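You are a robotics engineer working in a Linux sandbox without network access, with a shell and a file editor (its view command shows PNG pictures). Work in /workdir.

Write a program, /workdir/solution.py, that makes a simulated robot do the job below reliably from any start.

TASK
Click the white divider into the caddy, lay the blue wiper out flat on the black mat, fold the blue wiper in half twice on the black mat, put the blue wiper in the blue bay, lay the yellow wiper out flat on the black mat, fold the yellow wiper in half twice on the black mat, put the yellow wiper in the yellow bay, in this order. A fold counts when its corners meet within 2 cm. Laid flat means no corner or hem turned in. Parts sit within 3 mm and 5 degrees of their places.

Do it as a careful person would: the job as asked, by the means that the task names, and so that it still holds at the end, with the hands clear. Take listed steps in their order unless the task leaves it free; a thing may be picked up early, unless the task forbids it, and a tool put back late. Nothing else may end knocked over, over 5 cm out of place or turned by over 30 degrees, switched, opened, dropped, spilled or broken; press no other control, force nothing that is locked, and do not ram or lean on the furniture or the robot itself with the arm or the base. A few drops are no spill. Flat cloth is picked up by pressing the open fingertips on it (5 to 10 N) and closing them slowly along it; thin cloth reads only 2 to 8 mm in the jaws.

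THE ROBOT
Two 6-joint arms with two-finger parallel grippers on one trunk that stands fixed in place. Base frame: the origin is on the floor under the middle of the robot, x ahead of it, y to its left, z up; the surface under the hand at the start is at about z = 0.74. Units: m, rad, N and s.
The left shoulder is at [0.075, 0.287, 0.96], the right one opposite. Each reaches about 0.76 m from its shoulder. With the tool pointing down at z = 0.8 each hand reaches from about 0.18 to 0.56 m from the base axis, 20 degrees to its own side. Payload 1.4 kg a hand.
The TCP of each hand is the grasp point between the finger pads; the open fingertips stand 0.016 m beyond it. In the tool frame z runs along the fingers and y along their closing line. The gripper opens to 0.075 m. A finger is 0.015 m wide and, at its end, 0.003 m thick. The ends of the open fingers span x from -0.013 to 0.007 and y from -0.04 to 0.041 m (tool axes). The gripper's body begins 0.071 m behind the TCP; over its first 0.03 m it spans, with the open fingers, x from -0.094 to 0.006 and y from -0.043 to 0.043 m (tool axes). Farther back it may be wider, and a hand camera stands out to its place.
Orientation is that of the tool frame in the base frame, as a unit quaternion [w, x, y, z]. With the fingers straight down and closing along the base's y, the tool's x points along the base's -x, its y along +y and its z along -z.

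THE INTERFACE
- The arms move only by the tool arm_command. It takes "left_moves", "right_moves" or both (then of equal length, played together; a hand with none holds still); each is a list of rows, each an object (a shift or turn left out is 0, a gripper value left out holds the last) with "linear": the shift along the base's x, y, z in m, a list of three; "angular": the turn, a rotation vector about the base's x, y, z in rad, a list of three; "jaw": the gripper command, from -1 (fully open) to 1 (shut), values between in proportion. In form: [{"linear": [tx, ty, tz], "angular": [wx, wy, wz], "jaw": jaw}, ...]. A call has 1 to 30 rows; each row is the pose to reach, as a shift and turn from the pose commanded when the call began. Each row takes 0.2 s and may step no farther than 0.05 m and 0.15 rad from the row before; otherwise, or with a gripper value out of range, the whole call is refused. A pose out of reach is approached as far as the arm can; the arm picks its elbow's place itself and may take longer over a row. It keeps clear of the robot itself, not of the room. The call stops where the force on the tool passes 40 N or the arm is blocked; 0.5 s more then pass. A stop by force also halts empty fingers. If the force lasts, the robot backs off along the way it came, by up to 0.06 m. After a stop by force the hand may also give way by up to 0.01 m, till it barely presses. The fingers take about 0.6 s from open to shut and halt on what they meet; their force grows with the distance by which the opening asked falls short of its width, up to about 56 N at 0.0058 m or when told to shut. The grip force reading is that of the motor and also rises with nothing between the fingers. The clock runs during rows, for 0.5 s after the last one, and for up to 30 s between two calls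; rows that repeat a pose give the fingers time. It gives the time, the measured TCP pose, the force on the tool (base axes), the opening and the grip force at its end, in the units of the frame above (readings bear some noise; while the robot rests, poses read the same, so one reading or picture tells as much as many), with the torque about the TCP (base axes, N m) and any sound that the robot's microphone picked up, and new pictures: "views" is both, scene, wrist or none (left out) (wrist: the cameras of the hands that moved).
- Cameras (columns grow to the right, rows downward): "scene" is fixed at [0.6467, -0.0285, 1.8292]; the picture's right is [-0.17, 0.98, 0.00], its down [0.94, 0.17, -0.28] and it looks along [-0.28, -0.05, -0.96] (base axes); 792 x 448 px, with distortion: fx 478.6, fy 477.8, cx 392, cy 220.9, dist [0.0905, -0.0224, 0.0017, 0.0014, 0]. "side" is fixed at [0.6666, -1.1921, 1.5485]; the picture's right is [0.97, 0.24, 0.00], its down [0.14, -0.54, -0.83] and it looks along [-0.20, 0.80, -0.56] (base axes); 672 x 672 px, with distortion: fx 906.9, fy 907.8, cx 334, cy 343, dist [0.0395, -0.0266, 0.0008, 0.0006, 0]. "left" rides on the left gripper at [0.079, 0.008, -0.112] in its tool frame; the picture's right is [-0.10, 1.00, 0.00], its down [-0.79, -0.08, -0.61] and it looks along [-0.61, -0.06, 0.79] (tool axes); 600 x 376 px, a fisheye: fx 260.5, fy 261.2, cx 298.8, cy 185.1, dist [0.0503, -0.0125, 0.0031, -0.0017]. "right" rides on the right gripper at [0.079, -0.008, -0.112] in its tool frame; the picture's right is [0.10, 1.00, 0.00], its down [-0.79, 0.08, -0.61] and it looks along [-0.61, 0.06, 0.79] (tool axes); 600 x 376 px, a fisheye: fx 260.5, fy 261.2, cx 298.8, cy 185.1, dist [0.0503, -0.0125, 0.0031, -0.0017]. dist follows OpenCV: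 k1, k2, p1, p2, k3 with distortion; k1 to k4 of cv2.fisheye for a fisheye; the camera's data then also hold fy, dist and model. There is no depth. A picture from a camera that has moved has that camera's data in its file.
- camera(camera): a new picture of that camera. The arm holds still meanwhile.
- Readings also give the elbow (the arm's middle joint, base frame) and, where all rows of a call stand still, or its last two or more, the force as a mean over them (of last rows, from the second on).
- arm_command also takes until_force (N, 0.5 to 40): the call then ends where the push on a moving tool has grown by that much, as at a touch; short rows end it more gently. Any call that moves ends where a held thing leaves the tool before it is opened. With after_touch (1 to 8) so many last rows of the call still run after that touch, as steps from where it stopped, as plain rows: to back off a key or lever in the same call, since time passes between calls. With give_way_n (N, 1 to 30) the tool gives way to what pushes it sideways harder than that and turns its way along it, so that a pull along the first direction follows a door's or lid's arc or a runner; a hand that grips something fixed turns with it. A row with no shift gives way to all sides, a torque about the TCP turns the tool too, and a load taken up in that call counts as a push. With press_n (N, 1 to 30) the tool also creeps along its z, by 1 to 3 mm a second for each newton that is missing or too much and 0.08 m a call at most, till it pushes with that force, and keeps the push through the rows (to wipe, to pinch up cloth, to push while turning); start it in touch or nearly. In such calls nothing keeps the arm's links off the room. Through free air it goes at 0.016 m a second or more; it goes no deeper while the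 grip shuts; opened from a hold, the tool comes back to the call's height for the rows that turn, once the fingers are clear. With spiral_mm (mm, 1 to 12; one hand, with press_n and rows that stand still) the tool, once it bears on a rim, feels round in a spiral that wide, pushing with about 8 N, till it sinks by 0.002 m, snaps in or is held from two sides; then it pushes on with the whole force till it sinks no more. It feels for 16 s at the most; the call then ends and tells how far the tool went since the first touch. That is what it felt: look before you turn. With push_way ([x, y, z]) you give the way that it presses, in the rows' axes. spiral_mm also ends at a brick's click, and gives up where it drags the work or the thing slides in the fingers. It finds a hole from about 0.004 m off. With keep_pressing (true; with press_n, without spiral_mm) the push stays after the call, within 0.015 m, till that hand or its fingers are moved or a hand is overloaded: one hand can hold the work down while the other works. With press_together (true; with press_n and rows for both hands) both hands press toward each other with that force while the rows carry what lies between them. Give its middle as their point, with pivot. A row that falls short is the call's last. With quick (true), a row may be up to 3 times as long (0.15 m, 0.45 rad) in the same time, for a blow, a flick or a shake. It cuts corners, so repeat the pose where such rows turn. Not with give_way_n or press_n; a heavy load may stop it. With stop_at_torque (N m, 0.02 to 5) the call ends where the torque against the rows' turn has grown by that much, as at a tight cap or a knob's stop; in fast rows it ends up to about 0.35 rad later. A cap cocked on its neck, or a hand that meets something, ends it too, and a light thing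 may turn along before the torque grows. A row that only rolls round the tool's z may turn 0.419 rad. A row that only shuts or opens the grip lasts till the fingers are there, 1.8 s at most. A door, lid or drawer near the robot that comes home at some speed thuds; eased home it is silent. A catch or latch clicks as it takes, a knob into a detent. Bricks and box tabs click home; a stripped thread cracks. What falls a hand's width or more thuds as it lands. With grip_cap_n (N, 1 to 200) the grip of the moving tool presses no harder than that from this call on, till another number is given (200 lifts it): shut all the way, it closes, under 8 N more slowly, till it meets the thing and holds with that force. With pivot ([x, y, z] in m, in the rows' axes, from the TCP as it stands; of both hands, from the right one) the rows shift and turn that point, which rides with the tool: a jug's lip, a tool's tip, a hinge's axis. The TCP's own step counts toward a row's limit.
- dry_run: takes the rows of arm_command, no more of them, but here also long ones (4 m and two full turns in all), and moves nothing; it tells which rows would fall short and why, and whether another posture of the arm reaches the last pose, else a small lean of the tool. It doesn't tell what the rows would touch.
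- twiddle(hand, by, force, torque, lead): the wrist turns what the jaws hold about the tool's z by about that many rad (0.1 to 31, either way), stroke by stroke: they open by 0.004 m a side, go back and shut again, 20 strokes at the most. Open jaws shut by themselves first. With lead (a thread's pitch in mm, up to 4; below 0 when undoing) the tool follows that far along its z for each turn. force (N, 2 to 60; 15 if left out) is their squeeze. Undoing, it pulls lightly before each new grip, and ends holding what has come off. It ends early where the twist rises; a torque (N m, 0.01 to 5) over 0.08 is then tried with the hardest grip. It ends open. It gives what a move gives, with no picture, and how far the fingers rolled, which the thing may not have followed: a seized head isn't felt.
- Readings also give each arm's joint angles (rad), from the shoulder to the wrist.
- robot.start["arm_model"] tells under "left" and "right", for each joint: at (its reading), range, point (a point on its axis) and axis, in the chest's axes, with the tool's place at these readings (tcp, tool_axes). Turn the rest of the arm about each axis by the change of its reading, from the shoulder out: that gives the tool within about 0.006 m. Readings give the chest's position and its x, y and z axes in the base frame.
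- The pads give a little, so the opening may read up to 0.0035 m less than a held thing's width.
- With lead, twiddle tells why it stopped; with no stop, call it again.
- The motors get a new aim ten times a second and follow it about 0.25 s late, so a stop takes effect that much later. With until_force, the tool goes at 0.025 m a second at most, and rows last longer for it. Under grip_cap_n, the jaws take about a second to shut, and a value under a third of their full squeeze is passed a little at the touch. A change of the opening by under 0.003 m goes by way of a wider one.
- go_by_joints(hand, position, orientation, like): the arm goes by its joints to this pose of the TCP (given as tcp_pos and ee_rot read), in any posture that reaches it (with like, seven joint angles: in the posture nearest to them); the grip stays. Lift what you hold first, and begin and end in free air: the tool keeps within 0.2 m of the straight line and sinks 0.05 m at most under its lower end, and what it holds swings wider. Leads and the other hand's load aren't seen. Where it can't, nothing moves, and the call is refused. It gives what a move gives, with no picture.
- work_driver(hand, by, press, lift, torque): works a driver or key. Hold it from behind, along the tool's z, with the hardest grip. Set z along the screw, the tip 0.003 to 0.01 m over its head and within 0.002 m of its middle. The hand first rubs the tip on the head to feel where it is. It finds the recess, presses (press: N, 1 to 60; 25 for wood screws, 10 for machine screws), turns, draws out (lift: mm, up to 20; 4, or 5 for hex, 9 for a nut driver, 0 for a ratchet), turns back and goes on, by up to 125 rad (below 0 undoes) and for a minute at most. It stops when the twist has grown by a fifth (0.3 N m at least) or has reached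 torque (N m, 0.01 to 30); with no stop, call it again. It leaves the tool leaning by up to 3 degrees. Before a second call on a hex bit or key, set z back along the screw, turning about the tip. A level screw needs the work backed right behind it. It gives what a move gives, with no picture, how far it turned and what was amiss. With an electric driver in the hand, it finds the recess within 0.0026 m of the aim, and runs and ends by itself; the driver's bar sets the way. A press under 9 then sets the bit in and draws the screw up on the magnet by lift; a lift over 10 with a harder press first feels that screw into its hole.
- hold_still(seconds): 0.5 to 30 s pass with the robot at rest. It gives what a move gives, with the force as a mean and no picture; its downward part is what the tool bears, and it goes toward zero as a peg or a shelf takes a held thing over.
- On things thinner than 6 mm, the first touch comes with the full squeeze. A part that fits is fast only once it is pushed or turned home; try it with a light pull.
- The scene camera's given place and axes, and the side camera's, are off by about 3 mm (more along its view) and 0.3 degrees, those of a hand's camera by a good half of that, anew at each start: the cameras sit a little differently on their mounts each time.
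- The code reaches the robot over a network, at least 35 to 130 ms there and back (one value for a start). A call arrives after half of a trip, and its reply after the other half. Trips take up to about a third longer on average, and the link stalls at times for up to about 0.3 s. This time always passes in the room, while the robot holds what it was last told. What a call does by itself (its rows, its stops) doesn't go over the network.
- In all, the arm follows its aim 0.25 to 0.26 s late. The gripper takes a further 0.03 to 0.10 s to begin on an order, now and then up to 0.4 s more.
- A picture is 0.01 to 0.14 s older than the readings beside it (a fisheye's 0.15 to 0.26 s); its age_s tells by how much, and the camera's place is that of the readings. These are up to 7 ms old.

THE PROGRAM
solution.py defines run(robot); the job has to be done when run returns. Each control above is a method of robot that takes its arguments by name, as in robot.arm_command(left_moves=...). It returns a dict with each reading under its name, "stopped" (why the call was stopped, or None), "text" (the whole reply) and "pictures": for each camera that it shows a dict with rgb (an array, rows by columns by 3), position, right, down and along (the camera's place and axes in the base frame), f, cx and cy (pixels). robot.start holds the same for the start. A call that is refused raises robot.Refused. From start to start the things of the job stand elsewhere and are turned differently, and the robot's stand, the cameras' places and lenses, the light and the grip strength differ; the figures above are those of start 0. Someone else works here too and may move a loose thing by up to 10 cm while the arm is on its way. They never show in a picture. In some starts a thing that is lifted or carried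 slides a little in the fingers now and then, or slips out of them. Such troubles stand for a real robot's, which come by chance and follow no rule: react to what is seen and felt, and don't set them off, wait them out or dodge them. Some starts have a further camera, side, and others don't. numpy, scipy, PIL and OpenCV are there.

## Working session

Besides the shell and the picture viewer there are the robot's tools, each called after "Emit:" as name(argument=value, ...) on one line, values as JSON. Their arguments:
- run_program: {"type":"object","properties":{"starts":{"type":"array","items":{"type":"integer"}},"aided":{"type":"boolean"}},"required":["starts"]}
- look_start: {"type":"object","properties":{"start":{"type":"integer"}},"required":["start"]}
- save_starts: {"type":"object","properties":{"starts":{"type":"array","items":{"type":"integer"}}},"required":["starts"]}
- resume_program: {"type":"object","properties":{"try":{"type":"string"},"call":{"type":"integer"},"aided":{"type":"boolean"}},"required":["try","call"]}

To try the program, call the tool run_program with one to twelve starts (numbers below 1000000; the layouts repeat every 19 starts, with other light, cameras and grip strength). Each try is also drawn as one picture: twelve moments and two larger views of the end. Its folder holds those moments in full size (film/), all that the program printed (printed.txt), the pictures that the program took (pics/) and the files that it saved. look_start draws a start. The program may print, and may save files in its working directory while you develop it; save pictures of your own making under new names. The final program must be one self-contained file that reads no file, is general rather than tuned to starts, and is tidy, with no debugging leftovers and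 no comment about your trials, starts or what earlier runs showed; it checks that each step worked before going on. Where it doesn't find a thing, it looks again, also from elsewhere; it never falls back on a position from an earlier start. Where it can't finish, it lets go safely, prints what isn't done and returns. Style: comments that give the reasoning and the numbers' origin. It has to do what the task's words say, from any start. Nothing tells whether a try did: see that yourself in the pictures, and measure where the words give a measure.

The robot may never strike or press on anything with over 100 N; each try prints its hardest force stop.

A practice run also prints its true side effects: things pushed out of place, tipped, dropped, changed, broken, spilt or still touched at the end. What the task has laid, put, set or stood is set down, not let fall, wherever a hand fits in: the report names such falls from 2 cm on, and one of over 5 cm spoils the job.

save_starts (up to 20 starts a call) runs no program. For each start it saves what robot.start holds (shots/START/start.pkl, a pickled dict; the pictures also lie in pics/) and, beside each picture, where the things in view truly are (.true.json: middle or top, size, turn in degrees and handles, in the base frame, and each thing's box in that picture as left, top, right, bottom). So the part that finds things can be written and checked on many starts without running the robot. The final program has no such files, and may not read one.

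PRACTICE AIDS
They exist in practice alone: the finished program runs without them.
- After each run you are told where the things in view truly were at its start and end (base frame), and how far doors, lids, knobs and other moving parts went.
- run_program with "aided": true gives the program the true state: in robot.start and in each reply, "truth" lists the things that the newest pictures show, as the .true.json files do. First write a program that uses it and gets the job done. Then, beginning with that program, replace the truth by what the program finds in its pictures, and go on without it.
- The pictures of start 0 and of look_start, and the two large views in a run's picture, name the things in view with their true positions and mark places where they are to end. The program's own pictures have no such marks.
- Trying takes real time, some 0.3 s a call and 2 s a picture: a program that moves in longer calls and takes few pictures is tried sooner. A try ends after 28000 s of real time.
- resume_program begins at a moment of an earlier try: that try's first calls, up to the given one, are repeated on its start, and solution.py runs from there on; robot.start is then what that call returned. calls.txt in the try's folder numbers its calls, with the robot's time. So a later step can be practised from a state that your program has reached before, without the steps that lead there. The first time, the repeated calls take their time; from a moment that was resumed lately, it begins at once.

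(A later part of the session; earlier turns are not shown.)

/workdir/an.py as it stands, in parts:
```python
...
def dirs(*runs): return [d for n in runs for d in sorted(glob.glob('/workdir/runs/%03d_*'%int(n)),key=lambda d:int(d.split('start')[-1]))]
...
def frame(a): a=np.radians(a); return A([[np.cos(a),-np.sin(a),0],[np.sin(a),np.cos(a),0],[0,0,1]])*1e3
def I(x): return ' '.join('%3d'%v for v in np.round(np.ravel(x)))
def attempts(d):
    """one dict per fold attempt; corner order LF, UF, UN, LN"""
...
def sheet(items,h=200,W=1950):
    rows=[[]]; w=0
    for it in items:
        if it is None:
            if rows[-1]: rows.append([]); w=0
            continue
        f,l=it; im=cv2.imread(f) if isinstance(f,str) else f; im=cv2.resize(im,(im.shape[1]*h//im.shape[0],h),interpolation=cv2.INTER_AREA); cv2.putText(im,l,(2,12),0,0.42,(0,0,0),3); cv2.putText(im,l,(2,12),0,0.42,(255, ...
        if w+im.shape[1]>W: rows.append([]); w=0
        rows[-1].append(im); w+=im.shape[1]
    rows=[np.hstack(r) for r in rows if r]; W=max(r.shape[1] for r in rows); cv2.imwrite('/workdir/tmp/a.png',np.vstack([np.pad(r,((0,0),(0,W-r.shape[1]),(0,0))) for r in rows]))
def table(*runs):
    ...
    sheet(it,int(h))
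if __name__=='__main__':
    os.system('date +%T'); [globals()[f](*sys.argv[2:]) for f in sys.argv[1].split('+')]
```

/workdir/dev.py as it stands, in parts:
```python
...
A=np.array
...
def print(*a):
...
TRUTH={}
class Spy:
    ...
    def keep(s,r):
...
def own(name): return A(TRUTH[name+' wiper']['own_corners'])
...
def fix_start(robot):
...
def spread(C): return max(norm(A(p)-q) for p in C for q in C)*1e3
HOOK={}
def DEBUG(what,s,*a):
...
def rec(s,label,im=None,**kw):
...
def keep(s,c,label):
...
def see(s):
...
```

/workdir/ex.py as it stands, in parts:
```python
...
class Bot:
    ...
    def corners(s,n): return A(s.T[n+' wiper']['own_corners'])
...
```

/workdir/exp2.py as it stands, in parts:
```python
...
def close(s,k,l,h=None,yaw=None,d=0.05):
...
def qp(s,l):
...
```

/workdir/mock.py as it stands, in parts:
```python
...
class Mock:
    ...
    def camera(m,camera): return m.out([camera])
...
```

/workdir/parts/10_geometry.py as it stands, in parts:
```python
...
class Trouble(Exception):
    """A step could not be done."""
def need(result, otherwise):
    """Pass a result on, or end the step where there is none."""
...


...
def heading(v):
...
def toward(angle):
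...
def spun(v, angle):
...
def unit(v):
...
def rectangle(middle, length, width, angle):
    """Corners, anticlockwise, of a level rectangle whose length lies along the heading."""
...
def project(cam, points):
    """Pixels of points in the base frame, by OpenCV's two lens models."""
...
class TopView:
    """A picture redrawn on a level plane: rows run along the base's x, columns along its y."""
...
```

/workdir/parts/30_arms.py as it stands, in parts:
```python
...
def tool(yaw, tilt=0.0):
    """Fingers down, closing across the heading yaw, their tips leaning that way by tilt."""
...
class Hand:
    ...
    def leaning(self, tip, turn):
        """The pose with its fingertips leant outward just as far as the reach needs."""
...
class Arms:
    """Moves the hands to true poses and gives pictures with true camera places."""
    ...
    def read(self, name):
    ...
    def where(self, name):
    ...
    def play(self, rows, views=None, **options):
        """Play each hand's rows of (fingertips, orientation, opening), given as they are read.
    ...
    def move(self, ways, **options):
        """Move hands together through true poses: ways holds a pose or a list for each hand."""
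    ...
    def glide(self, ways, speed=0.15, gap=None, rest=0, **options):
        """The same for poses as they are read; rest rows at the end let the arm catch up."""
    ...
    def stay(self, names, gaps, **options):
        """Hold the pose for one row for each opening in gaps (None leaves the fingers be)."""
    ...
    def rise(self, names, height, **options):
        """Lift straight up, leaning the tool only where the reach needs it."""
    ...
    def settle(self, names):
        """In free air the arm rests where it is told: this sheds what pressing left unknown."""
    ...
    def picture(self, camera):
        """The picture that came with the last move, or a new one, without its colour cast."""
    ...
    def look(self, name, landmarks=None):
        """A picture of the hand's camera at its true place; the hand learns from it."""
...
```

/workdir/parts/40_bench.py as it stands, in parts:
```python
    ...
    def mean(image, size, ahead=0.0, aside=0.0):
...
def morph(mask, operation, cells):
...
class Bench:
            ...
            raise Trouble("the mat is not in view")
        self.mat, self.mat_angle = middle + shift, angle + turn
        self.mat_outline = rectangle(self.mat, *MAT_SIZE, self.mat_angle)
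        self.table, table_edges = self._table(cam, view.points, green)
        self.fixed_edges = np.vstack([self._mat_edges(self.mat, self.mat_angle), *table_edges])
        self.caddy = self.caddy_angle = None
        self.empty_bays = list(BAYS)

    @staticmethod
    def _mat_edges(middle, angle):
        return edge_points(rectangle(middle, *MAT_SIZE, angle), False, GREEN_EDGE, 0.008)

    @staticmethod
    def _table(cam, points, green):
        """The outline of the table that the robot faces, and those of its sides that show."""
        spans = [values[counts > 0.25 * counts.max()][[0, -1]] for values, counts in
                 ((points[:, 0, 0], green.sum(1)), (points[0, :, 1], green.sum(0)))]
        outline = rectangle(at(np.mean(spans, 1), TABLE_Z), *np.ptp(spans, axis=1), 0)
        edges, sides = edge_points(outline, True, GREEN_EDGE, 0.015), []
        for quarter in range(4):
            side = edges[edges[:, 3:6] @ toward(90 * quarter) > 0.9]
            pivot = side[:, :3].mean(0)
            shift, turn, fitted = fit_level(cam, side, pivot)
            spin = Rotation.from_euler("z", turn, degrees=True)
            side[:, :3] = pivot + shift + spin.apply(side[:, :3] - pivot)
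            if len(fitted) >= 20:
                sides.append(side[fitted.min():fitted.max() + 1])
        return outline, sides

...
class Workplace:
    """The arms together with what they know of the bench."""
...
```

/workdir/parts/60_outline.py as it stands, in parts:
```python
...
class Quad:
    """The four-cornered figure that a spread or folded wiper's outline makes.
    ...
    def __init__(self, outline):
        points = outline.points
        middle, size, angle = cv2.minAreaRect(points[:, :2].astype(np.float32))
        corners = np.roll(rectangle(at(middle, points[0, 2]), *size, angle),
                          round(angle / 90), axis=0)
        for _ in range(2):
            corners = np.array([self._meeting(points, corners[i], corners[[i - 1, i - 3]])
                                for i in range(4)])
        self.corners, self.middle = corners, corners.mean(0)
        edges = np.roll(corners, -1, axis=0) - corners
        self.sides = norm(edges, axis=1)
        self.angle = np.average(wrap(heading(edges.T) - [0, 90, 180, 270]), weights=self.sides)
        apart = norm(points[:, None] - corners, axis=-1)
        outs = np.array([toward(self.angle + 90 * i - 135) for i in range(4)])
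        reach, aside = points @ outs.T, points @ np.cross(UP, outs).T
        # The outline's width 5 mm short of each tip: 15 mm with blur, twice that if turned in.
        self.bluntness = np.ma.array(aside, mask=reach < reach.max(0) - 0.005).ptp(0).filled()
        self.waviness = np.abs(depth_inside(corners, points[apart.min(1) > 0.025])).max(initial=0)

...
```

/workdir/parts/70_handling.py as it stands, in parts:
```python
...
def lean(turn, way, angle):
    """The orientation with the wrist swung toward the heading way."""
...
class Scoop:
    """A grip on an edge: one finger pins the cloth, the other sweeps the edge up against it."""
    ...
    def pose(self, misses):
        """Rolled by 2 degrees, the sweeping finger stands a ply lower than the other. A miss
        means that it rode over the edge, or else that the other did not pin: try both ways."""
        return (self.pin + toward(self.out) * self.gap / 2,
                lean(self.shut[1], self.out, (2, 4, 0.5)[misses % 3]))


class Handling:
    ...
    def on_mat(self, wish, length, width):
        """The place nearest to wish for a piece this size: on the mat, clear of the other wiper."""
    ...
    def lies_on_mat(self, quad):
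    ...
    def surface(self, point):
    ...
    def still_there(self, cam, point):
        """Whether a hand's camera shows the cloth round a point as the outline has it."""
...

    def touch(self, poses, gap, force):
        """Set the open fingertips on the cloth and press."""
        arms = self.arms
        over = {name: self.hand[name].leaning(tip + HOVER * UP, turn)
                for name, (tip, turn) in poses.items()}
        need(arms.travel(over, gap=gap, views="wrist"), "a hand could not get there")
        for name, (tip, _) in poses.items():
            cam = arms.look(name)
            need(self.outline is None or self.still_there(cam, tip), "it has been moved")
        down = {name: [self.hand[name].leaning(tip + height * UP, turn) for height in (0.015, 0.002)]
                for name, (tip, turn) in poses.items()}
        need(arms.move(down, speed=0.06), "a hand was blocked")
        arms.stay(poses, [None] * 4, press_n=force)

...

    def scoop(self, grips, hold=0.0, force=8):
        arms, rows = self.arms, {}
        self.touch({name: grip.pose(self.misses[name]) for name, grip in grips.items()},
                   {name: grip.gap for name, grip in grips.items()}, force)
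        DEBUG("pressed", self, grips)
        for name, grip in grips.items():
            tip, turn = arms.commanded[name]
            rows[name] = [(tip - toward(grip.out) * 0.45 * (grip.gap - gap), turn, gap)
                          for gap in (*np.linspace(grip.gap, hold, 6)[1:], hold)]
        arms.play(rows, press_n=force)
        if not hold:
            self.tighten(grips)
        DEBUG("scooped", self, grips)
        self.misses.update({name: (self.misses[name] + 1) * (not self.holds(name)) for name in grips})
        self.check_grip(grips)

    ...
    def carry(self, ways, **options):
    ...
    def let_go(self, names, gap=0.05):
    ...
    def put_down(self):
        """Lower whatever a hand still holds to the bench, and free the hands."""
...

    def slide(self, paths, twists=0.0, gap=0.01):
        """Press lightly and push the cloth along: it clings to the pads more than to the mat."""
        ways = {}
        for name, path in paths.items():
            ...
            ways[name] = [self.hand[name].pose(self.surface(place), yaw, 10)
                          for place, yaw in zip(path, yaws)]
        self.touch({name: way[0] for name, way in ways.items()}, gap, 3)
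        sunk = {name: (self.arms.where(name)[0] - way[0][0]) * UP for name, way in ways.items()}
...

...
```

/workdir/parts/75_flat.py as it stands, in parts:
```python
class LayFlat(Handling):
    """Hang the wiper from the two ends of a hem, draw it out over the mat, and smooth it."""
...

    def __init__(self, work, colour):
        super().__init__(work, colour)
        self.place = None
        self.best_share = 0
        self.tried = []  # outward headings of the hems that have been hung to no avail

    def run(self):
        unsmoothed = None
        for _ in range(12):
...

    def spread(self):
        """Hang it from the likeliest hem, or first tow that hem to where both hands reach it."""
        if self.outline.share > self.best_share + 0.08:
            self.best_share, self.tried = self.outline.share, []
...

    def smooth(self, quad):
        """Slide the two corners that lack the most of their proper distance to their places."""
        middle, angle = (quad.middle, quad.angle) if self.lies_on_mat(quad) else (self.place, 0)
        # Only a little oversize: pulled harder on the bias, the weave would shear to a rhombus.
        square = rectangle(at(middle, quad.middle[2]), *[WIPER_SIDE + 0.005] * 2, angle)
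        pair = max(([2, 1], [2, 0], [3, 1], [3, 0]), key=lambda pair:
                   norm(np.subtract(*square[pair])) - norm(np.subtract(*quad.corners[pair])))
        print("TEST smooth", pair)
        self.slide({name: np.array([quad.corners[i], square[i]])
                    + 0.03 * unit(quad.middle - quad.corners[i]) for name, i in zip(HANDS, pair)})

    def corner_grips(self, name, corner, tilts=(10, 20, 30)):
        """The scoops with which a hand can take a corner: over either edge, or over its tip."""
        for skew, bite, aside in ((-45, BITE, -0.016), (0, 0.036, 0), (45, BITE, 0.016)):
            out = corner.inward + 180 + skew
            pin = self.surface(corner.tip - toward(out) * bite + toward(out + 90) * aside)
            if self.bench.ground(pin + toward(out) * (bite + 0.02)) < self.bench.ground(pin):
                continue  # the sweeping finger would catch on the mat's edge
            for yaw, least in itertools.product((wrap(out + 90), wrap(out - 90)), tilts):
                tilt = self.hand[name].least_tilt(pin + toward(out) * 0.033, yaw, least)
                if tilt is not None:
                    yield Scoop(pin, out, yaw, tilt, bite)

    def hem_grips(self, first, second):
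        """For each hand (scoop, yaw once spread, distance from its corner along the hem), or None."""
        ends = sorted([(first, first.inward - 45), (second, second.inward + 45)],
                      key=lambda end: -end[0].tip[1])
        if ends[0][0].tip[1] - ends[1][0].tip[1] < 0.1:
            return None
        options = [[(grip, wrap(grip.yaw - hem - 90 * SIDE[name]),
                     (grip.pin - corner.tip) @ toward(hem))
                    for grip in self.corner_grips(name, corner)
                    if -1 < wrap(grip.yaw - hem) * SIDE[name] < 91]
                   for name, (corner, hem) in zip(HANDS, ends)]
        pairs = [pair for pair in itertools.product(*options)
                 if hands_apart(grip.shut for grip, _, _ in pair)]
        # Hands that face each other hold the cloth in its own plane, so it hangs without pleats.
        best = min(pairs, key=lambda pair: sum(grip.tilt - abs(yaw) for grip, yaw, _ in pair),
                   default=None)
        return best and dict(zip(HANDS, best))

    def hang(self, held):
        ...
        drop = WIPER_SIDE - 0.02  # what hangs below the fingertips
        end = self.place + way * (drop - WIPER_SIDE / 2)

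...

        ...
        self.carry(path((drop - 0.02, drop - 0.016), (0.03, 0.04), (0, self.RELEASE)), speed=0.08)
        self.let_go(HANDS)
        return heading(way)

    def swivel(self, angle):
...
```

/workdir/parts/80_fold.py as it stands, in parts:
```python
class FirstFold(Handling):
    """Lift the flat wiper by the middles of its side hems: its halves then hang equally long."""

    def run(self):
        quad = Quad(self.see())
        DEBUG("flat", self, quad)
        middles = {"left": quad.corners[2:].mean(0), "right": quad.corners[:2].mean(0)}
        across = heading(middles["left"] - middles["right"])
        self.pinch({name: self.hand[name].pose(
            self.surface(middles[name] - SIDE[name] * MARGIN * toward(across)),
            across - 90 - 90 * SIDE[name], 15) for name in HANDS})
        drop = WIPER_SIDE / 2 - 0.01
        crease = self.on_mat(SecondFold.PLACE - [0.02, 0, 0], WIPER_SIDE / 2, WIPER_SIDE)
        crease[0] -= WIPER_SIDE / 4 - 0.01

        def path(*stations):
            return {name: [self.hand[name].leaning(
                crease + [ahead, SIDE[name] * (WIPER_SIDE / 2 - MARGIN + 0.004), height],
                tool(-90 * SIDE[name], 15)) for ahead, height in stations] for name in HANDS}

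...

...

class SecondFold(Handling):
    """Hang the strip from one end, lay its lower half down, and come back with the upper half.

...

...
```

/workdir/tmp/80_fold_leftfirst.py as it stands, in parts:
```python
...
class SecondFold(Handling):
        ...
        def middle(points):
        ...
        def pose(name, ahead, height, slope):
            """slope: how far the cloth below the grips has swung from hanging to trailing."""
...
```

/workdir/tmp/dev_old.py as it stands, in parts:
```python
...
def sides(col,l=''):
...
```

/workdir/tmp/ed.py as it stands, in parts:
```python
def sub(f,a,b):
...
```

```bash
cd /workdir; cat tmp/ed.py; cp -r parts tmp/parts_0040; python3 - <<'E'
import sys; sys.path.insert(0,'/workdir/tmp')
from ed import sub
import re
# --- outline: corner seen from a hand
sub(60,'''    @staticmethod
    def _meeting(points, corner, neighbours):
        """Where the two edges meet, read far enough from the corner to skip a turned-in tip."""
        normals, offsets = [], []
        for along in map(unit, neighbours - corner):
            across = np.cross(UP, along)
            s, t = (points - corner) @ along, (points - corner) @ across
            near = (s > 0.022) & (s < 0.07) & (np.abs(t) < 0.8 * s)
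            slope, offset = np.polyfit(s[near], t[near], 1) if near.sum() > 9 else (0, 0)
            normals.append(across - np.clip(slope, -0.5, 0.5) * along)
            offsets.append(offset)
        return corner + np.linalg.lstsq(normals, offsets, rcond=None)[0]
''','''
def meeting(points, corner, ways, span):
    """Where two edges meet that leave about corner in these directions, read over span from it."""
    normals, offsets = [], []
    for along in map(unit, ways):
        across = np.cross(UP, along)
        s, t = (points - corner) @ along, (points - corner) @ across
        near = (s > span[0]) & (s < span[1]) & (np.abs(t) < 0.8 * s)
        slope, offset = np.polyfit(s[near], t[near], 1) if near.sum() > 9 else (0, 0)
        normals.append(across - np.clip(slope, -0.5, 0.5) * along)
        offsets.append(offset)
    return corner + np.linalg.lstsq(normals, offsets, rcond=None)[0]


def corner_in(cam, colour, guess, out):
    """The tip of the cloth's corner that points in the heading out, within 6 cm of guess."""
    view = TopView(cam, guess - 0.06, guess + 0.06, MAT_Z + PLY, 0.001)
    _, share = hue(view, colour)  # in a hand's shadow it falls to a third
    points = view.points[morph((share > 0.33) & view.seen, cv2.MORPH_OPEN, 1)]
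    need(len(points) > 100, "it has been moved")
    return points[np.argsort(points @ toward(out))[-3:]].mean(0)
''')
sub(60,'''            corners = np.array([self._meeting(points, corners[i], corners[[i - 1, i - 3]])
                                for i in range(4)])''','''            corners = np.array([meeting(points, corner, corners[[i - 1, i - 3]] - corner,
                                        (0.022, 0.07))  # far enough off to skip a turned-in tip
                                for i, corner in enumerate(corners)])''')
sub(60,'''        self.angle = np.average(''','''        self.shear = (norm(corners[2] - corners[0]) - norm(corners[3] - corners[1])) / 2 ** 0.5
        self.angle = np.average(''')
sub(60,'''        outs = np.array([toward(self.angle + 90 * i - 135) for i in range(4)])
''','''        self.outs = self.angle + np.array([-135, -45, 45, 135])
        outs = np.array([toward(out) for out in self.outs])
''')
# --- handling
sub(70,'''        """Rolled by 2 degrees, the sweeping finger stands a ply lower than the other. A miss
        means that it rode over the edge, or else that the other did not pin: try both ways."""''','''        """Rolled by 2 degrees, the sweeping finger stands a ply lower than the other. A miss
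        mostly means that the other stood on several plies, seldom that it did not pin."""''')
sub(70,'(2, 4, 0.5)[misses % 3]','(2, 8, 5, 0.5)[misses % 4]')
sub(70,'''    def touch(self, poses, gap, force):
        """Set the open fingertips on the cloth and press."""
        arms = self.arms''','''    def touch(self, poses, gap, force, marks=None):
        """Set the open fingertips on the cloth and press.

        Where marks gives a hand a corner and its heading, the hand keeps its distance from that
        corner as its own camera shows it, which is three times as sharp as the scene camera.
        """
        arms, poses = self.arms, dict(poses)''')
sub(70,'''        for name, (tip, _) in poses.items():
            cam = arms.look(name)
            need(self.outline is None or self.still_there(cam, tip), "it has been moved")
''','''        for name, (tip, turn) in poses.items():
            cam = arms.look(name)
            need(self.outline is None or self.still_there(cam, tip), "it has been moved")
            if marks and name in marks:
                off = at(corner_in(cam, self.colour, *marks[name]) - marks[name][0], 0)
                DEBUG("mark", self, cam, name, marks[name][0], off)
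                poses[name] = tip + np.clip(off, -0.012, 0.012), turn
''')
sub(70,'for height in (0.015, 0.002)]','for height in (0.015, 0.003)]')
sub(70,'''    def scoop(self, grips, hold=0.0, force=8):''','''    def scoop(self, grips, hold=0.0, force=8, marks=None):''')
sub(70,'''grips.items()}, force)
        DEBUG("pressed"''','''grips.items()}, force, marks)
        DEBUG("pressed"''')
sub(70,'def slide(self, paths, twists=0.0, gap=0.01):','def slide(self, paths, twists=0.0, gap=0.005, marks=None):')
sub(70,'ways.items()}, gap, 3)','ways.items()}, gap, 5, marks)')
s=open('/workdir/parts/75_flat.py').read()
a=s.index('    def run(self):'); b=s.index('    def spread(self):')
s=s[:a]+'''    def run(self):
        for _ in range(40):
            quad = Quad(self.see())
            self.place = self.on_mat(self.PLACE, WIPER_SIDE + 0.03, WIPER_SIDE + 0.01)
            print("TEST quad", round(self.outline.share, 3), (quad.sides * 1e3).round(), (quad.bluntness * 1e3).round(), round(quad.waviness * 1e3), round(quad.angle), round(quad.shear * 1e3))
            try:
                if self.outline.share < 0.85 or quad.waviness > 0.025:
                    self.spread()
                elif self.smooth(quad):
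                    return
            except Trouble as trouble:
                print(f"Laying the {self.colour} wiper flat: {trouble}; trying again.")
                self.put_down()
        raise Trouble("it does not lie flat")

'''+s[b:]
a=s.index('    def smooth(self, quad):'); b=s.index('    def corner_grips')
s=s[:a]+'''    def smooth(self, quad):
        """Whether the opened wiper lies flat and square. If not, it gets the stroke it needs.

        A corner that has been gripped tends to roll under. Stroked outward it would roll on, so
        the cloth is first drawn away from it, which unrolls it, and only then is it pressed flat.
        """
        blunt = quad.bluntness.max() > min(quad.bluntness.min() + 0.012, 0.025)
        slack = WIPER_SIDE - quad.sides.min() > 0.009 or quad.waviness > 0.012
        if not self.curled and (blunt or slack or not self.lies_on_mat(quad)):
            self.passes += 1
            worst = np.argmax(quad.bluntness - (quad.sides + np.roll(quad.sides, 1)) / 2)
            farthest = norm(quad.corners - self.place, axis=1).argmax()
            self.curled = [worst] if blunt and self.passes % 2 else self.HEMS[farthest in (0, 3)]
        if self.passes > 3:
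            self.spread()
        elif self.curled:
            drawn = next(pair for pair in self.PAIRS if all(
                i not in self.curled and {(i + 1) % 4, (i - 1) % 4} & {*self.curled} for i in pair))
            away = unit(quad.middle - quad.corners[self.curled].mean(0))
            if self.unrolled:
                pair = next(pair for pair in self.PAIRS if not {*pair} & {*drawn})
                square = rectangle(quad.middle, WIPER_SIDE, WIPER_SIDE, quad.angle)
                shift = (quad.corners - square)[drawn].mean(0) - 0.006 * away
                self.stroke(quad, pair, square + shift)
                self.curled = None
            else:
                short = 0.035 - (self.place - quad.middle) @ away
                self.stroke(quad, drawn, rectangle(self.place + max(short, 0.01) * away,
                                                   WIPER_SIDE + 0.005, WIPER_SIDE + 0.005, 0))
            self.unrolled = not self.unrolled
        elif abs(quad.shear - P["shear"]) > 0.007 and self.squarings < 3:
            # The weave shears easily and stays so: stretch the shorter diagonal.
            self.squarings += 1
            stretch = 1 + abs(quad.shear - P["shear"]) / 2 / WIPER_SIDE
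            self.stroke(quad, self.PAIRS[2 + int(quad.shear > P["shear"])], mix(quad.middle, quad.corners, stretch))
        else:
            return True
        return False

    def stroke(self, quad, pair, goals):
        """Slide two corners to their goals, pressing so near the tips that these are ironed."""
        paths, marks = {}, {}
        for name, i in zip(HANDS, pair):
            spot, shift = quad.corners[i] - 0.024 * toward(quad.outs[i]), at(goals[i] - quad.corners[i], 0)
            # Rubbing on the mat, the soft arm stays behind by up to a centimetre.
            paths[name] = [spot, spot + shift + unit(shift) * min(0.003 + norm(shift), 0.01)]
            marks[name] = quad.corners[i], quad.outs[i]
        print("TEST smooth", pair, ((goals - quad.corners)[pair, :2] * 1e3).round().tolist())
        self.slide(paths, marks=marks)

'''+s[b:]
s=s.replace('''        self.tried = []  # outward headings of the hems that have been hung to no avail
''','''        self.tried = []  # outward headings of the hems that have been hung to no avail
        self.curled, self.unrolled = None, False  # the corners that are to be ironed next
        self.passes = self.squarings = 0
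''')
s=s.replace('''
    def __init__(self, work, colour):''','''    HEMS = ([2, 1], [3, 0])  # the far and the near one, by the left and right hand's corners
    PAIRS = (*HEMS, [2, 0], [3, 1])

    def __init__(self, work, colour):''',1)
s=s.replace('''        if self.outline.share > self.best_share + 0.08:''','''        self.curled, self.unrolled, self.squarings = None, False, 0
        if self.outline.share > self.best_share + 0.08:''')
s=s.replace('''        self.let_go(HANDS)
        return heading(way)''','''        self.let_go(HANDS)
        self.curled, self.passes = self.HEMS[int(way[0] < 0)], 0
        return heading(way)''')
s=s.replace('end = self.place + way * (drop - WIPER_SIDE / 2)','end = self.place + way * (drop - WIPER_SIDE / 2 + 0.015)')
open('/workdir/parts/75_flat.py','w').write(s)

s=open('/workdir/parts/80_fold.py').read()
a=s.index('class SecondFold')
s=s[:a].replace('class FirstFold','class PinchFold')+'''class Fold(Handling):
    """Hang the cloth from its near end, lay its lower half down, and come back with the upper.

    So the held end stays the same side up, and the hands can see the corners that they aim for.
    """

    BITE, FORCE = BITE, 8
    TILT = dict.fromkeys(HANDS, 15)
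    INSET = dict.fromkeys(HANDS, MARGIN)
    AIM = np.zeros(3)  # where the held corners are to end, from the lying ones

    def fold(self, quad, middle):
        self.take(quad)
        ends = self.lay_lower_half(quad, rectangle(middle, WIPER_SIDE / 2, quad.sides[3], 0)[[3, 0]])
        self.lay_upper_half(ends + self.AIM)
        self.iron(ends + self.AIM)

    def spot(self, name, corner, angle, ahead, height):
        return at(corner, MAT_Z) + spun([ahead, -SIDE[name] * self.INSET[name], height], angle)

    def path(self, ends, *stations, roll=0):
        angle = heading(ends[0] - ends[1]) - 90
        return {name: [self.hand[name].leaning(self.spot(name, end, angle, *station), lean(
            tool(angle - 90 * SIDE[name], self.TILT[name]), angle, roll)) for station in stations]
            for name, end in zip(HANDS, ends)}

    def take(self, quad):
        self.scoop({name: Scoop(self.spot(name, quad.corners[i], quad.angle, self.BITE, PLY),
                                quad.angle + 180, quad.angle - 90 * SIDE[name], self.TILT[name],
                                self.BITE) for name, i in zip(HANDS, (3, 0))}, force=self.FORCE,
                   marks={name: (quad.corners[i], quad.outs[i]) for name, i in zip(HANDS, (3, 0)) if self.PLIES == 1 or name == "right"})
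        DEBUG("held", self, quad)

    def lay_lower_half(self, quad, ends):
        """Gives the lying corners, for the left and the right hand."""
        arms, half, drop = self.arms, WIPER_SIDE / 2, WIPER_SIDE - self.BITE
        arms.rise(HANDS, 0.02, speed=0.06)
        above = quad.middle[0] - ends[0][0] - 0.03
        self.carry(self.path(ends, (above, 0.13), (above, drop + 0.03), (-0.1, drop + 0.025)),
                   speed=0.08, rest=5)
        DEBUG("hung", self)
        self.carry(self.path(ends, (-0.08, drop - 0.005), (-0.02, drop - 0.04), (0.04, drop - 0.06),
                             (half + 0.015, drop - half + 0.015), (half - 0.02, drop - half + 0.005)),
                   speed=0.07, views="wrist")
        arms.settle(HANDS)
        seen = []
        for name, end in zip(HANDS, ends):
            cam = arms.look(name)
            seen.append(corner_in(cam, self.colour, end, 135 * SIDE[name]))
            DEBUG("free", self, cam, name, seen[-1])
        across = unit(seen[0] - seen[1]) * quad.sides[3]
        right = seen[1] if self.PLIES > 1 else (seen[0] + seen[1] - across) / 2
        return np.array([right + across, right])

    def lay_upper_half(self, ends):
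        arms, ahead = self.arms, self.BITE
        self.carry(self.path(ends, (ahead + 0.03, 0.065), (ahead + 0.004, 0.035),
                             (ahead, P["low"] + self.PLIES * PLY), roll=P["roll"]), speed=0.06, rest=2)
        DEBUG("down", self)
        arms.play({name: [(tip + turn.apply([0, gap / 2 * np.sign(-turn.as_matrix()[0, 1]), 0]), turn, gap)
                          for gap in np.linspace(0, self.BITE + 0.015, 6)[[1, 2, 3, 4, 5, 5]]]
                   for name, (tip, turn) in arms.commanded.items()})
        arms.rise(HANDS, HOVER - 0.02)
        DEBUG("open", self)

    def iron(self, ends):
        """Press flat the humps that the grips have left."""
        self.arms.move(self.path(ends, (0.6 * self.BITE, 0.05), (0.6 * self.BITE, 2 * self.PLIES * PLY)),
                       speed=0.05, gap=0.005)
        self.arms.stay(HANDS, [None] * 4, press_n=6)
        self.arms.rise(HANDS, HOVER)


class FirstFold(Fold):
    AIM = np.array([0.0, -0.008, 0])

    def run(self):
        quad = Quad(self.see())
        DEBUG("flat", self, quad)
        self.fold(quad, self.on_mat(SecondFold.PLACE - [0.02, 0, 0], WIPER_SIDE / 2 + 0.1, WIPER_SIDE))
        PinchFold.check(self)


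class SecondFold(Fold):
    PLIES = 2
    PLACE = np.array([0.44, -0.03, MAT_Z])  # here both hands reach all of it
    BITE, FORCE = 0.05, 12
    # The grippers' bodies stick out toward each other: their tilts must add up to 50 degrees.
    TILT = {"left": 38, "right": 15}
    INSET = {"left": MARGIN, "right": 0.02}
    AIM = np.array([0.0, 0.0, 0])

    def run(self):
        quad = self.line_up()
        half = WIPER_SIDE / 2
        self.fold(quad, self.on_mat(at((0.42, quad.middle[1]), MAT_Z), half + 0.1, half))
        self.check()

    def line_up(self):
        """Turn the strip to lie ahead, with its open side on the right."""
        wish = np.maximum(self.PLACE, self.bench.mat - [1, 0.04, 1])  # room beside the caddy
        place = self.on_mat(wish, WIPER_SIDE, WIPER_SIDE / 2)
        sense = P["sense"]
        for _ in range(4):
            quad = Quad(self.see())
            angle = quad.angle + sense * 90 * (quad.sides[1] > quad.sides[0])
            DEBUG("strip", self, quad)
            if abs(angle) < 7 and np.all(abs(quad.middle - place) < (0.025, 0.03, 1)):
                return quad
            spots = quad.middle + spun([[0.08 * sense - 0.01, 0.04, 0], [-0.08 * sense - 0.01, -0.04, 0]], angle)
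            self.turn(quad.middle, place, spots, -angle)
        raise Trouble("the strip cannot be turned")

    def check(self):
        quad = Quad(self.see())
        DEBUG("fold2", self, quad)
        need(quad.sides.max() < P["most"] and self.outline.share > 0.2, "the corners of the second fold do not meet")


P = dict(low=0.007, roll=20, most=0.158, tries=5, shear=0.0, sense=-1)


'''
open('/workdir/parts/80_fold.py','w').write(s)
E
cat >> dev.py <<'E'
def nearest(s,c):
    C=own(s.colour)+s.bench.mat-TRUTH['black mat']['top']; return C[norm(C-c,axis=1).argmin()]
def mark(s,cam,h,c,off):
    if s.colour+' wiper' in TRUTH: t=nearest(s,c+off); print('MARK',h[0],type(s).__name__,((c-t)[:2]*1e3).round(),((c+off-t)[:2]*1e3).round())
    if not isinstance(s,LayFlat): free(s,cam,h,c+off,'mark_')
def free(s,cam,h,c,l='free_'):
    x,y=np.clip(project(cam,c),60,[540,316]).astype(int); im=cam['rgb']*1.3; cv2.circle(im,tuple(project(cam,c).round().astype(int)),1,(255,0,0),-1); rec(s,l+h[0]+str(s.PLIES),im[y-60:y+60,x-60:x+60],corner=c); keep(s,cam,l+h[0]+str(s.PLIES))
def both(l):
    def f(s,*a):
        if isinstance(s,Fold):
            for h in HANDS[s.PLIES-1:]: rec(s,l+'_'+h[0]+str(s.PLIES),s.arms.picture(h)['rgb'][30:270,180:420]*1.3,tip=s.arms.where(h)[0])
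    return f
HOOK.update(mark=mark,free=free,held=both('held'),down=both('down'),open=both('open'))
E
cat > solution.py <<'E'
import sys; sys.path.insert(0,'/workdir')
from dev import *
@guard
def run(robot):
    fix_start(robot); w=Workplace(robot); s=LayFlat(w,'blue'); s.curled=[2,1]; s.run(); P['most']=1
    FirstFold(w,'blue').run(); SecondFold(w,'blue').run()
E
cat >> an.py <<'E'
E
python3 - <<'E'
s=open('/workdir/an.py').read()
s=s.replace("if __name__","""def folds(*runs):
    print('start flat sides shear | fold1 U-L far(al,lat) near | free Ufar-Lfar z | end rel Lfar: Ufar; Lnear; Unear = spread top | sides | stowed')
    for d in dirs(*runs):
        for a in attempts(d):
            C=A(a['flat']['C'])[a['o']]; o='%4s%s@%-3d'%(a['s'],a['col'][0],a['flat']['call'])+I(norm(np.roll(C,-1,0)-C,axis=1)*1e3-285)+' s'+I((norm(C[0]-C[2])-norm(C[1]-C[3]))*707)
            nr,fr,fl,nl=a['o']; z='held_r1' in a; O=[fr,nr,fl,nl] if z else [nl,fl,nr,fr]; o+=' Z' if z else ' M'
            s=a.get('strip') or a.get('fold1')
            if s:
                B=frame(s['angle']+(-90 if z else 90)*(s['sides'][1]>s['sides'][0])); S=A(s['C'])[O]@B; o+='|'+I((S[1]-S[0])[:2])+','+I((S[3]-S[2])[:2])
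                g=lambda l:A(a[l]['C'])[O]*1e3
                if 'free_r2' in a: S=g('free_r2'); o+=' |'+I(S[1]-S[0])
                if 'fold2' in a: S=g('fold2'); S=S-[*S[0,:2],743]; o+=' |'+';'.join(I(x) for x in S[1:])+' =%3.0f %2.0f |'%(spread(S/1e3),a['fold2']['top']*1e3-743)+I(A(a['fold2']['sides'])*1e3-140)
                if 'stow' in a: o+=' |'+I([spread(r['C']) for r in a['all'] if r['l']=='stow'][1:])
            print(o)
def flats(*runs):
    for d in dirs(*runs):
        o=d.split('start')[-1]+': '
        for l in open(d+'/log.txt'):
            if l.startswith('TEST quad'):
                v=[float(x) for x in re.findall(r'-?[\\d.]+',l)]; o+='(%d)'%(v[0]*100) if v[0]<0.85 else '(k%d b%d w%d s%d)'%(285-min(v[1:5]),max(v[5:9]),v[9],v[11])
            elif l.startswith('TEST smooth'): o+=''.join(re.findall(r'\\d',l.split(']')[0]))
            elif l.startswith(('TEST hang','TEST tow ','TEST swivel')): o+=l[5].upper()
            elif l.startswith('Laying'): o+='!'
            elif re.match(r'REC \\d+ flat',l): o+=' // '
        print(o)
if __name__""")
open('/workdir/an.py','w').write(s)
E
```

```text
def sub(f,a,b):
    f='/workdir/parts/'+[x for x in __import__('os').listdir('/workdir/parts') if x.startswith(str(f))][0] if isinstance(f,int) else f
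    s=open(f).read(); assert s.count(a)==1,(f,a,s.count(a)); open(f,'w').write(s.replace(a,b))
```

Emit:
resume_program(try="164_start104", call=38, aided=true)

```text
start 104: the program ran to its end; ended at 302 s after 69 calls; force stops 0; side effects: none; picture: runs/202_start104/film.png
truly, at the start (base frame, m): white divider middle [0.377, -0.279, 0.771], turned -4.0 degrees; blue wiper middle [0.295, 0.271, 0.76], its own corners [[0.241, 0.359, 0.741], [0.261, 0.258, 0.741], [0.294, 0.175, 0.741], [0.361, 0.342, 0.743]], 31% lying open; black mat top [0.42, -0.04, 0.743], turned -90.0 degrees; blue bay top [0.306, -0.41, 0.744], turned -90.0 degrees; yellow wiper middle [0.573, 0.25, 0.757], its own corners [[0.564, 0.323, 0.741], [0.629, 0.239, 0.741], [0.614, 0.137, 0.744], [0.459, 0.299, 0.741]], 35% lying open; yellow bay top [0.494, -0.41, 0.744], turned -90.0 degrees; wiper caddy middle [0.4, -0.41, 0.758], turned -90.0 degrees
truly, at the end (base frame, m): white divider middle [0.4, -0.41, 0.775], turned -90.0 degrees; blue wiper middle [0.397, -0.037, 0.748], its own corners [[0.347, -0.111, 0.748], [0.326, -0.106, 0.745], [0.322, -0.103, 0.746], [0.333, -0.082, 0.753]], 27% lying open; black mat top [0.42, -0.04, 0.743], turned -90.0 degrees; blue bay top [0.306, -0.41, 0.744], turned -90.0 degrees; yellow wiper middle [0.573, 0.25, 0.757], its own corners [[0.564, 0.323, 0.741], [0.629, 0.239, 0.741], [0.614, 0.137, 0.744], [0.459, 0.299, 0.741]], 35% lying open; yellow bay top [0.494, -0.41, 0.744], turned -90.0 degrees; wiper caddy middle [0.4, -0.41, 0.758], turned -90.0 degrees; folded blue t-shirt middle [0.402, 0.851, 0.769], turned -89.0 degrees; folded blue t-shirt middle [0.41, 0.842, 0.749], turned -91.0 degrees
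```

```bash
cd /workdir; tail -3 runs/202*/log.txt | cut -c1-200; grep MARK runs/202*/log.txt | tr '\n' ' '; python3 an.py flats+folds 202; python3 an.py runs 202 . 160
```

```text
#69 DEBUG/closeup/travel/glide t302(+5.9) | r [0.4944, -0.0709, 0.7843] F[-0.03, 0.25, 0.67] gap 75.0 g0
   look r [ 2.9 -2.3 -2.7] [-6.8 -2.4  7.9] change [-0.1 -0.1  0.2] [-0.3 -1.1  0.7] sd 2.6
REC 26 close
MARK l LayFlat [-1.  2.] [1. 0.] MARK r LayFlat [-3.  3.] [0. 1.] MARK l LayFlat [4. 8.] [0. 1.] MARK r LayFlat [ 5. -3.] [2. 0.] MARK l FirstFold [-1.  3.] [-0.  1.] MARK r FirstFold [-4. -0.] [-1.  1.] MARK r SecondFold [-15.   8.] [-1.  3.] 00:36:34
104: (k19 b24 w12 s-6)30(k-1 b24 w4 s-7)21(k-2 b22 w4 s-5) // 
start flat sides shear | fold1 U-L far(al,lat) near | free Ufar-Lfar z | end rel Lfar: Ufar; Lnear; Unear = spread top | sides | stowed
 104b@15  -6  -6  -4   1 s -8 Z| 11  12, 11 -26 |  3  -2   0 |  4  -3   2; 11  21  10; 25  -8   5 = 33 21 | 11   9   4  10
00:36:35
```

View /workdir/tmp/a.png

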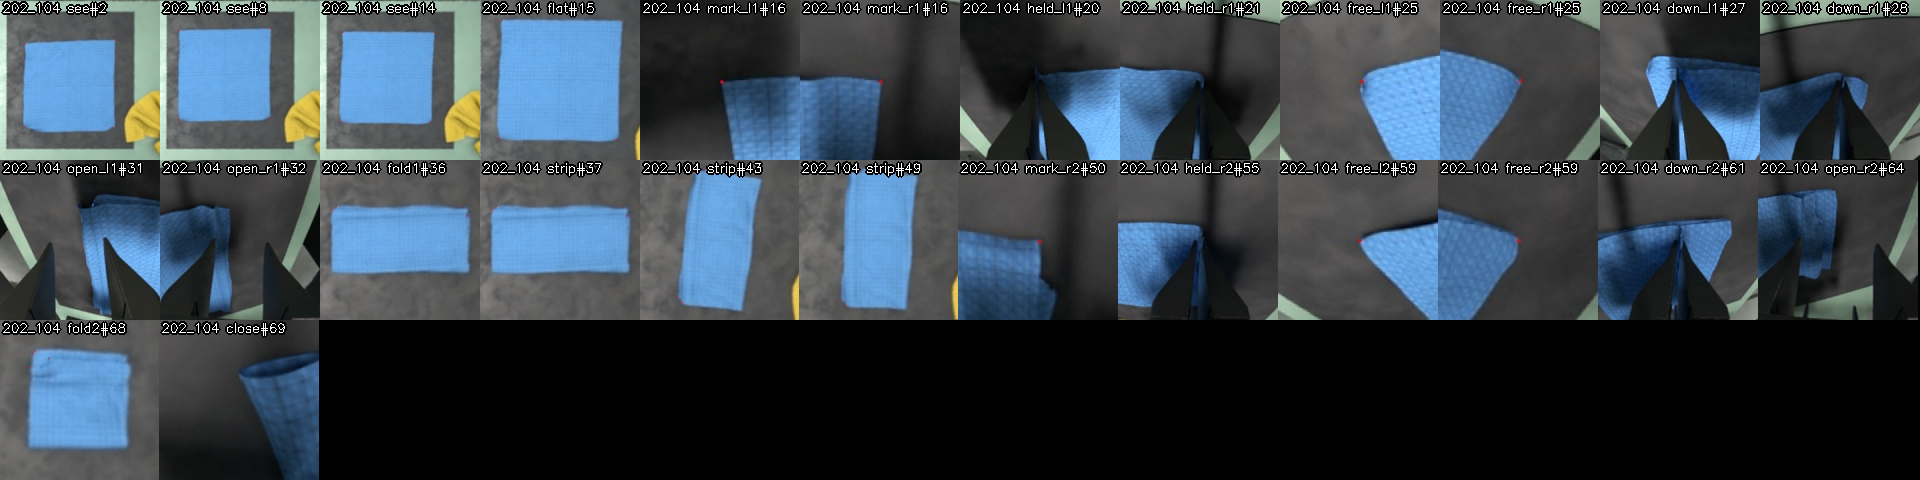

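```bash
cd /workdir; python3 - <<'E'
s=open('/workdir/an.py').read()
s=s.replace("if __name__","""def stages(run,start,pat='.'):
    for d in dirs(run):
        for a in attempts(d):
            if a['s']+a['col'][0] in start.split(',') or start=='all':
                for r in a['all']:
                    if re.match(pat,r['l']): print('%s %-9s'%(a['s']+a['col'][0],r['l']),' |'.join(I(c) for c in A(r['C'])[a['o']]*1e3-[0,0,743]),' '.join(k+' '+I(A(r[k])*1e3-[0,0,743]) for k in('corner','tip') if k in r))
if __name__""")
open('/workdir/an.py','w').write(s)
E
python3 an.py stages 202 all '.*1$|flat'; python3 an.py runs 202 '(free|down|open)_.1' 320
```

```text
00:36:50
104b flat      267 -194   1 |546 -200   1 |549  79   1 |268  92   1 
104b mark_l1   267 -194   1 |546 -200   1 |549  79   1 |268  92   1 corner 268  93   2
104b mark_r1   267 -194   1 |546 -200   1 |549  79   1 |268  92   1 corner 266 -193   2
104b held_l1   286 -188   1 |538 -199   1 |542  82   1 |286  88   3 tip 289  75   2
104b held_r1   286 -188   1 |538 -199   1 |542  82   1 |286  88   3 tip 288 -178   7
104b free_l1   470 -193 113 |315 -187  12 |329  88  12 |470  84 120 corner 325  89   2
104b free_r1   470 -193 113 |315 -187  12 |329  88  12 |470  84 120 corner 308 -183   2
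104b down_l1   336 -194   4 |315 -187  12 |329  88  12 |354  82  12 tip 353  70  11
104b down_r1   336 -194   4 |315 -187  12 |329  88  12 |354  82  12 tip 337 -183  11
104b open_l1   322 -196   2 |309 -189   7 |329  88  12 |309  83   4 tip 329  78  68
104b open_r1   322 -196   2 |309 -189   7 |329  88  12 |309  83   4 tip 314 -186  67
104b fold1     315 -197   3 |307 -188   5 |327  90  12 |307  82   5 
00:36:50
```

View /workdir/tmp/a.png

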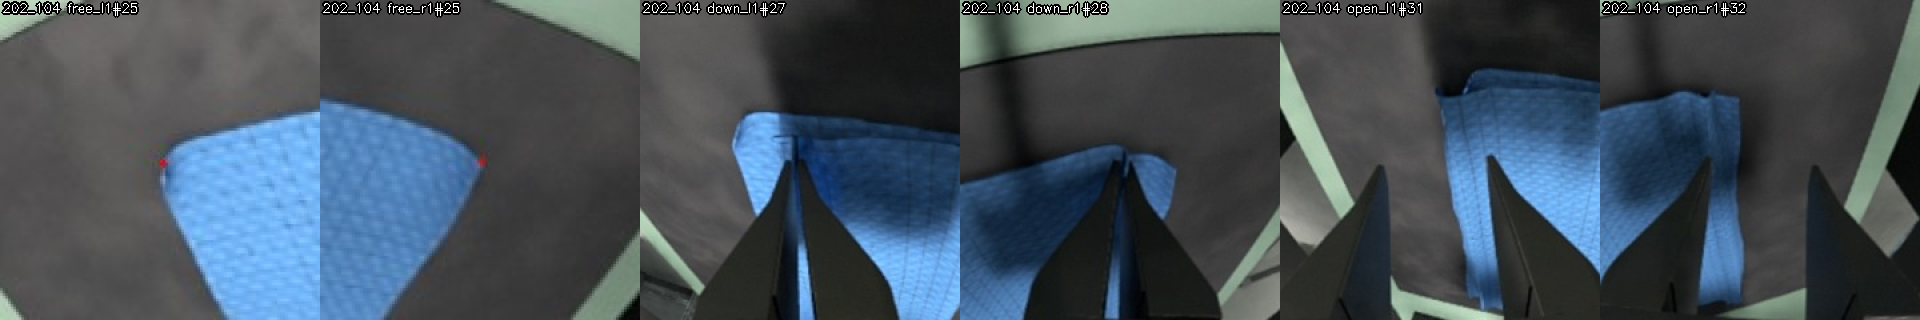

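```bash
cd /workdir; cat > solution.py <<'E'
import sys; sys.path.insert(0,'/workdir')
from exp2 import *
@guard
def run(robot):
    fix_start(robot); a=Arms(robot); w={h:a.read(h) for h in HANDS}
    a.glide({h:[(w[h][0]+d,w[h][1]) for d in (A([0.05,0,-0.03]),A([0.11,0,-0.09]))] for h in HANDS},speed=0.08); a.stay(HANDS,[0.015,0.03,0.03]); a.rise(HANDS,0.06)
    s=LayFlat(Workplace(robot),'blue'); a=s.arms; q=qp(s,'a'); close(s,q.corners[0],'c0'); close(s,q.corners[3],'c3')
    a.reply=robot.hold_still(seconds=30); q=qp(s,'waited')
    for n,(F,T) in enumerate(((6,1),(20,12))):
        sp={h:s.surface(q.corners[i]+[0.028,-0.011*SIDE[h],0]) for h,i in zip(HANDS,(3,0))}
        s.touch({h:s.hand[h].pose(sp[h],-80*SIDE[h],0) for h in HANDS},0.004,F)
        a.stay(HANDS,[0.01,0.02,0.03,0.036,0.036],press_n=F)
        for _ in range(T//6): a.stay(HANDS,[None]*30,press_n=F)
        for h in HANDS: rec(s,'press'+h[0],a.picture(h)['rgb'][70:290,190:410]*1.3)
        a.rise(HANDS,0.06); q=qp(s,'iron'); close(s,q.corners[0],'c0'); close(s,q.corners[3],'c3')
E
```

```text
(no output)
```

Emit:
resume_program(try="202_start104", call=63, aided=true)

```text
start 104: the program ran to its end; ended at 337 s after 32 calls; force stops 0; side effects: none; picture: runs/203_start104/film.png
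truly, at the start (base frame, m): white divider middle [0.377, -0.279, 0.771], turned -4.0 degrees; blue wiper middle [0.295, 0.271, 0.76], its own corners [[0.241, 0.359, 0.741], [0.261, 0.258, 0.741], [0.294, 0.175, 0.741], [0.361, 0.342, 0.743]], 31% lying open; black mat top [0.42, -0.04, 0.743], turned -90.0 degrees; blue bay top [0.306, -0.41, 0.744], turned -90.0 degrees; yellow wiper middle [0.573, 0.25, 0.757], its own corners [[0.564, 0.323, 0.741], [0.629, 0.239, 0.741], [0.614, 0.137, 0.744], [0.459, 0.299, 0.741]], 35% lying open; yellow bay top [0.494, -0.41, 0.744], turned -90.0 degrees; wiper caddy middle [0.4, -0.41, 0.758], turned -90.0 degrees
truly, at the end (base frame, m): white divider middle [0.4, -0.41, 0.775], turned -90.0 degrees; blue wiper middle [0.48, -0.064, 0.745], its own corners [[0.616, 0.081, 0.752], [0.61, -0.198, 0.76], [0.345, -0.208, 0.756], [0.337, 0.072, 0.753]], 98% lying open; black mat top [0.42, -0.04, 0.743], turned -90.0 degrees; blue bay top [0.306, -0.41, 0.744], turned -90.0 degrees; yellow wiper middle [0.573, 0.25, 0.757], its own corners [[0.564, 0.323, 0.741], [0.629, 0.239, 0.741], [0.614, 0.137, 0.744], [0.459, 0.299, 0.741]], 35% lying open; yellow bay top [0.494, -0.41, 0.744], turned -90.0 degrees; wiper caddy middle [0.4, -0.41, 0.758], turned -90.0 degrees
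```

```bash
cd /workdir; ./res 203; python3 an.py runs 203 . 300
```

```text
203_start104
RES a sides [273. 288. 238. 291.] blunt [22. 15. 17. 26.] true sides [261. 276. 189. 278.] diag -42 z [12. 15.  4. 12.] open 0.91 top 20
RES waited sides [273. 287. 238. 291.] blunt [22. 15. 17. 26.] true sides [261. 276. 189. 278.] diag -42 z [12. 15.  4. 12.] open 0.91 top 20
RES iron sides [274. 288. 241. 288.] blunt [21. 17. 18. 21.] true sides [262. 277. 200. 279.] diag -47 z [12. 15.  4. 10.] open 0.91 top 21
RES iron sides [272. 285. 285. 288.] blunt [20. 17. 15. 20.] true sides [265. 279. 279. 280.] diag 12 z [13. 17.  9. 10.] open 0.98 top 17
00:41:12
00:41:12
```

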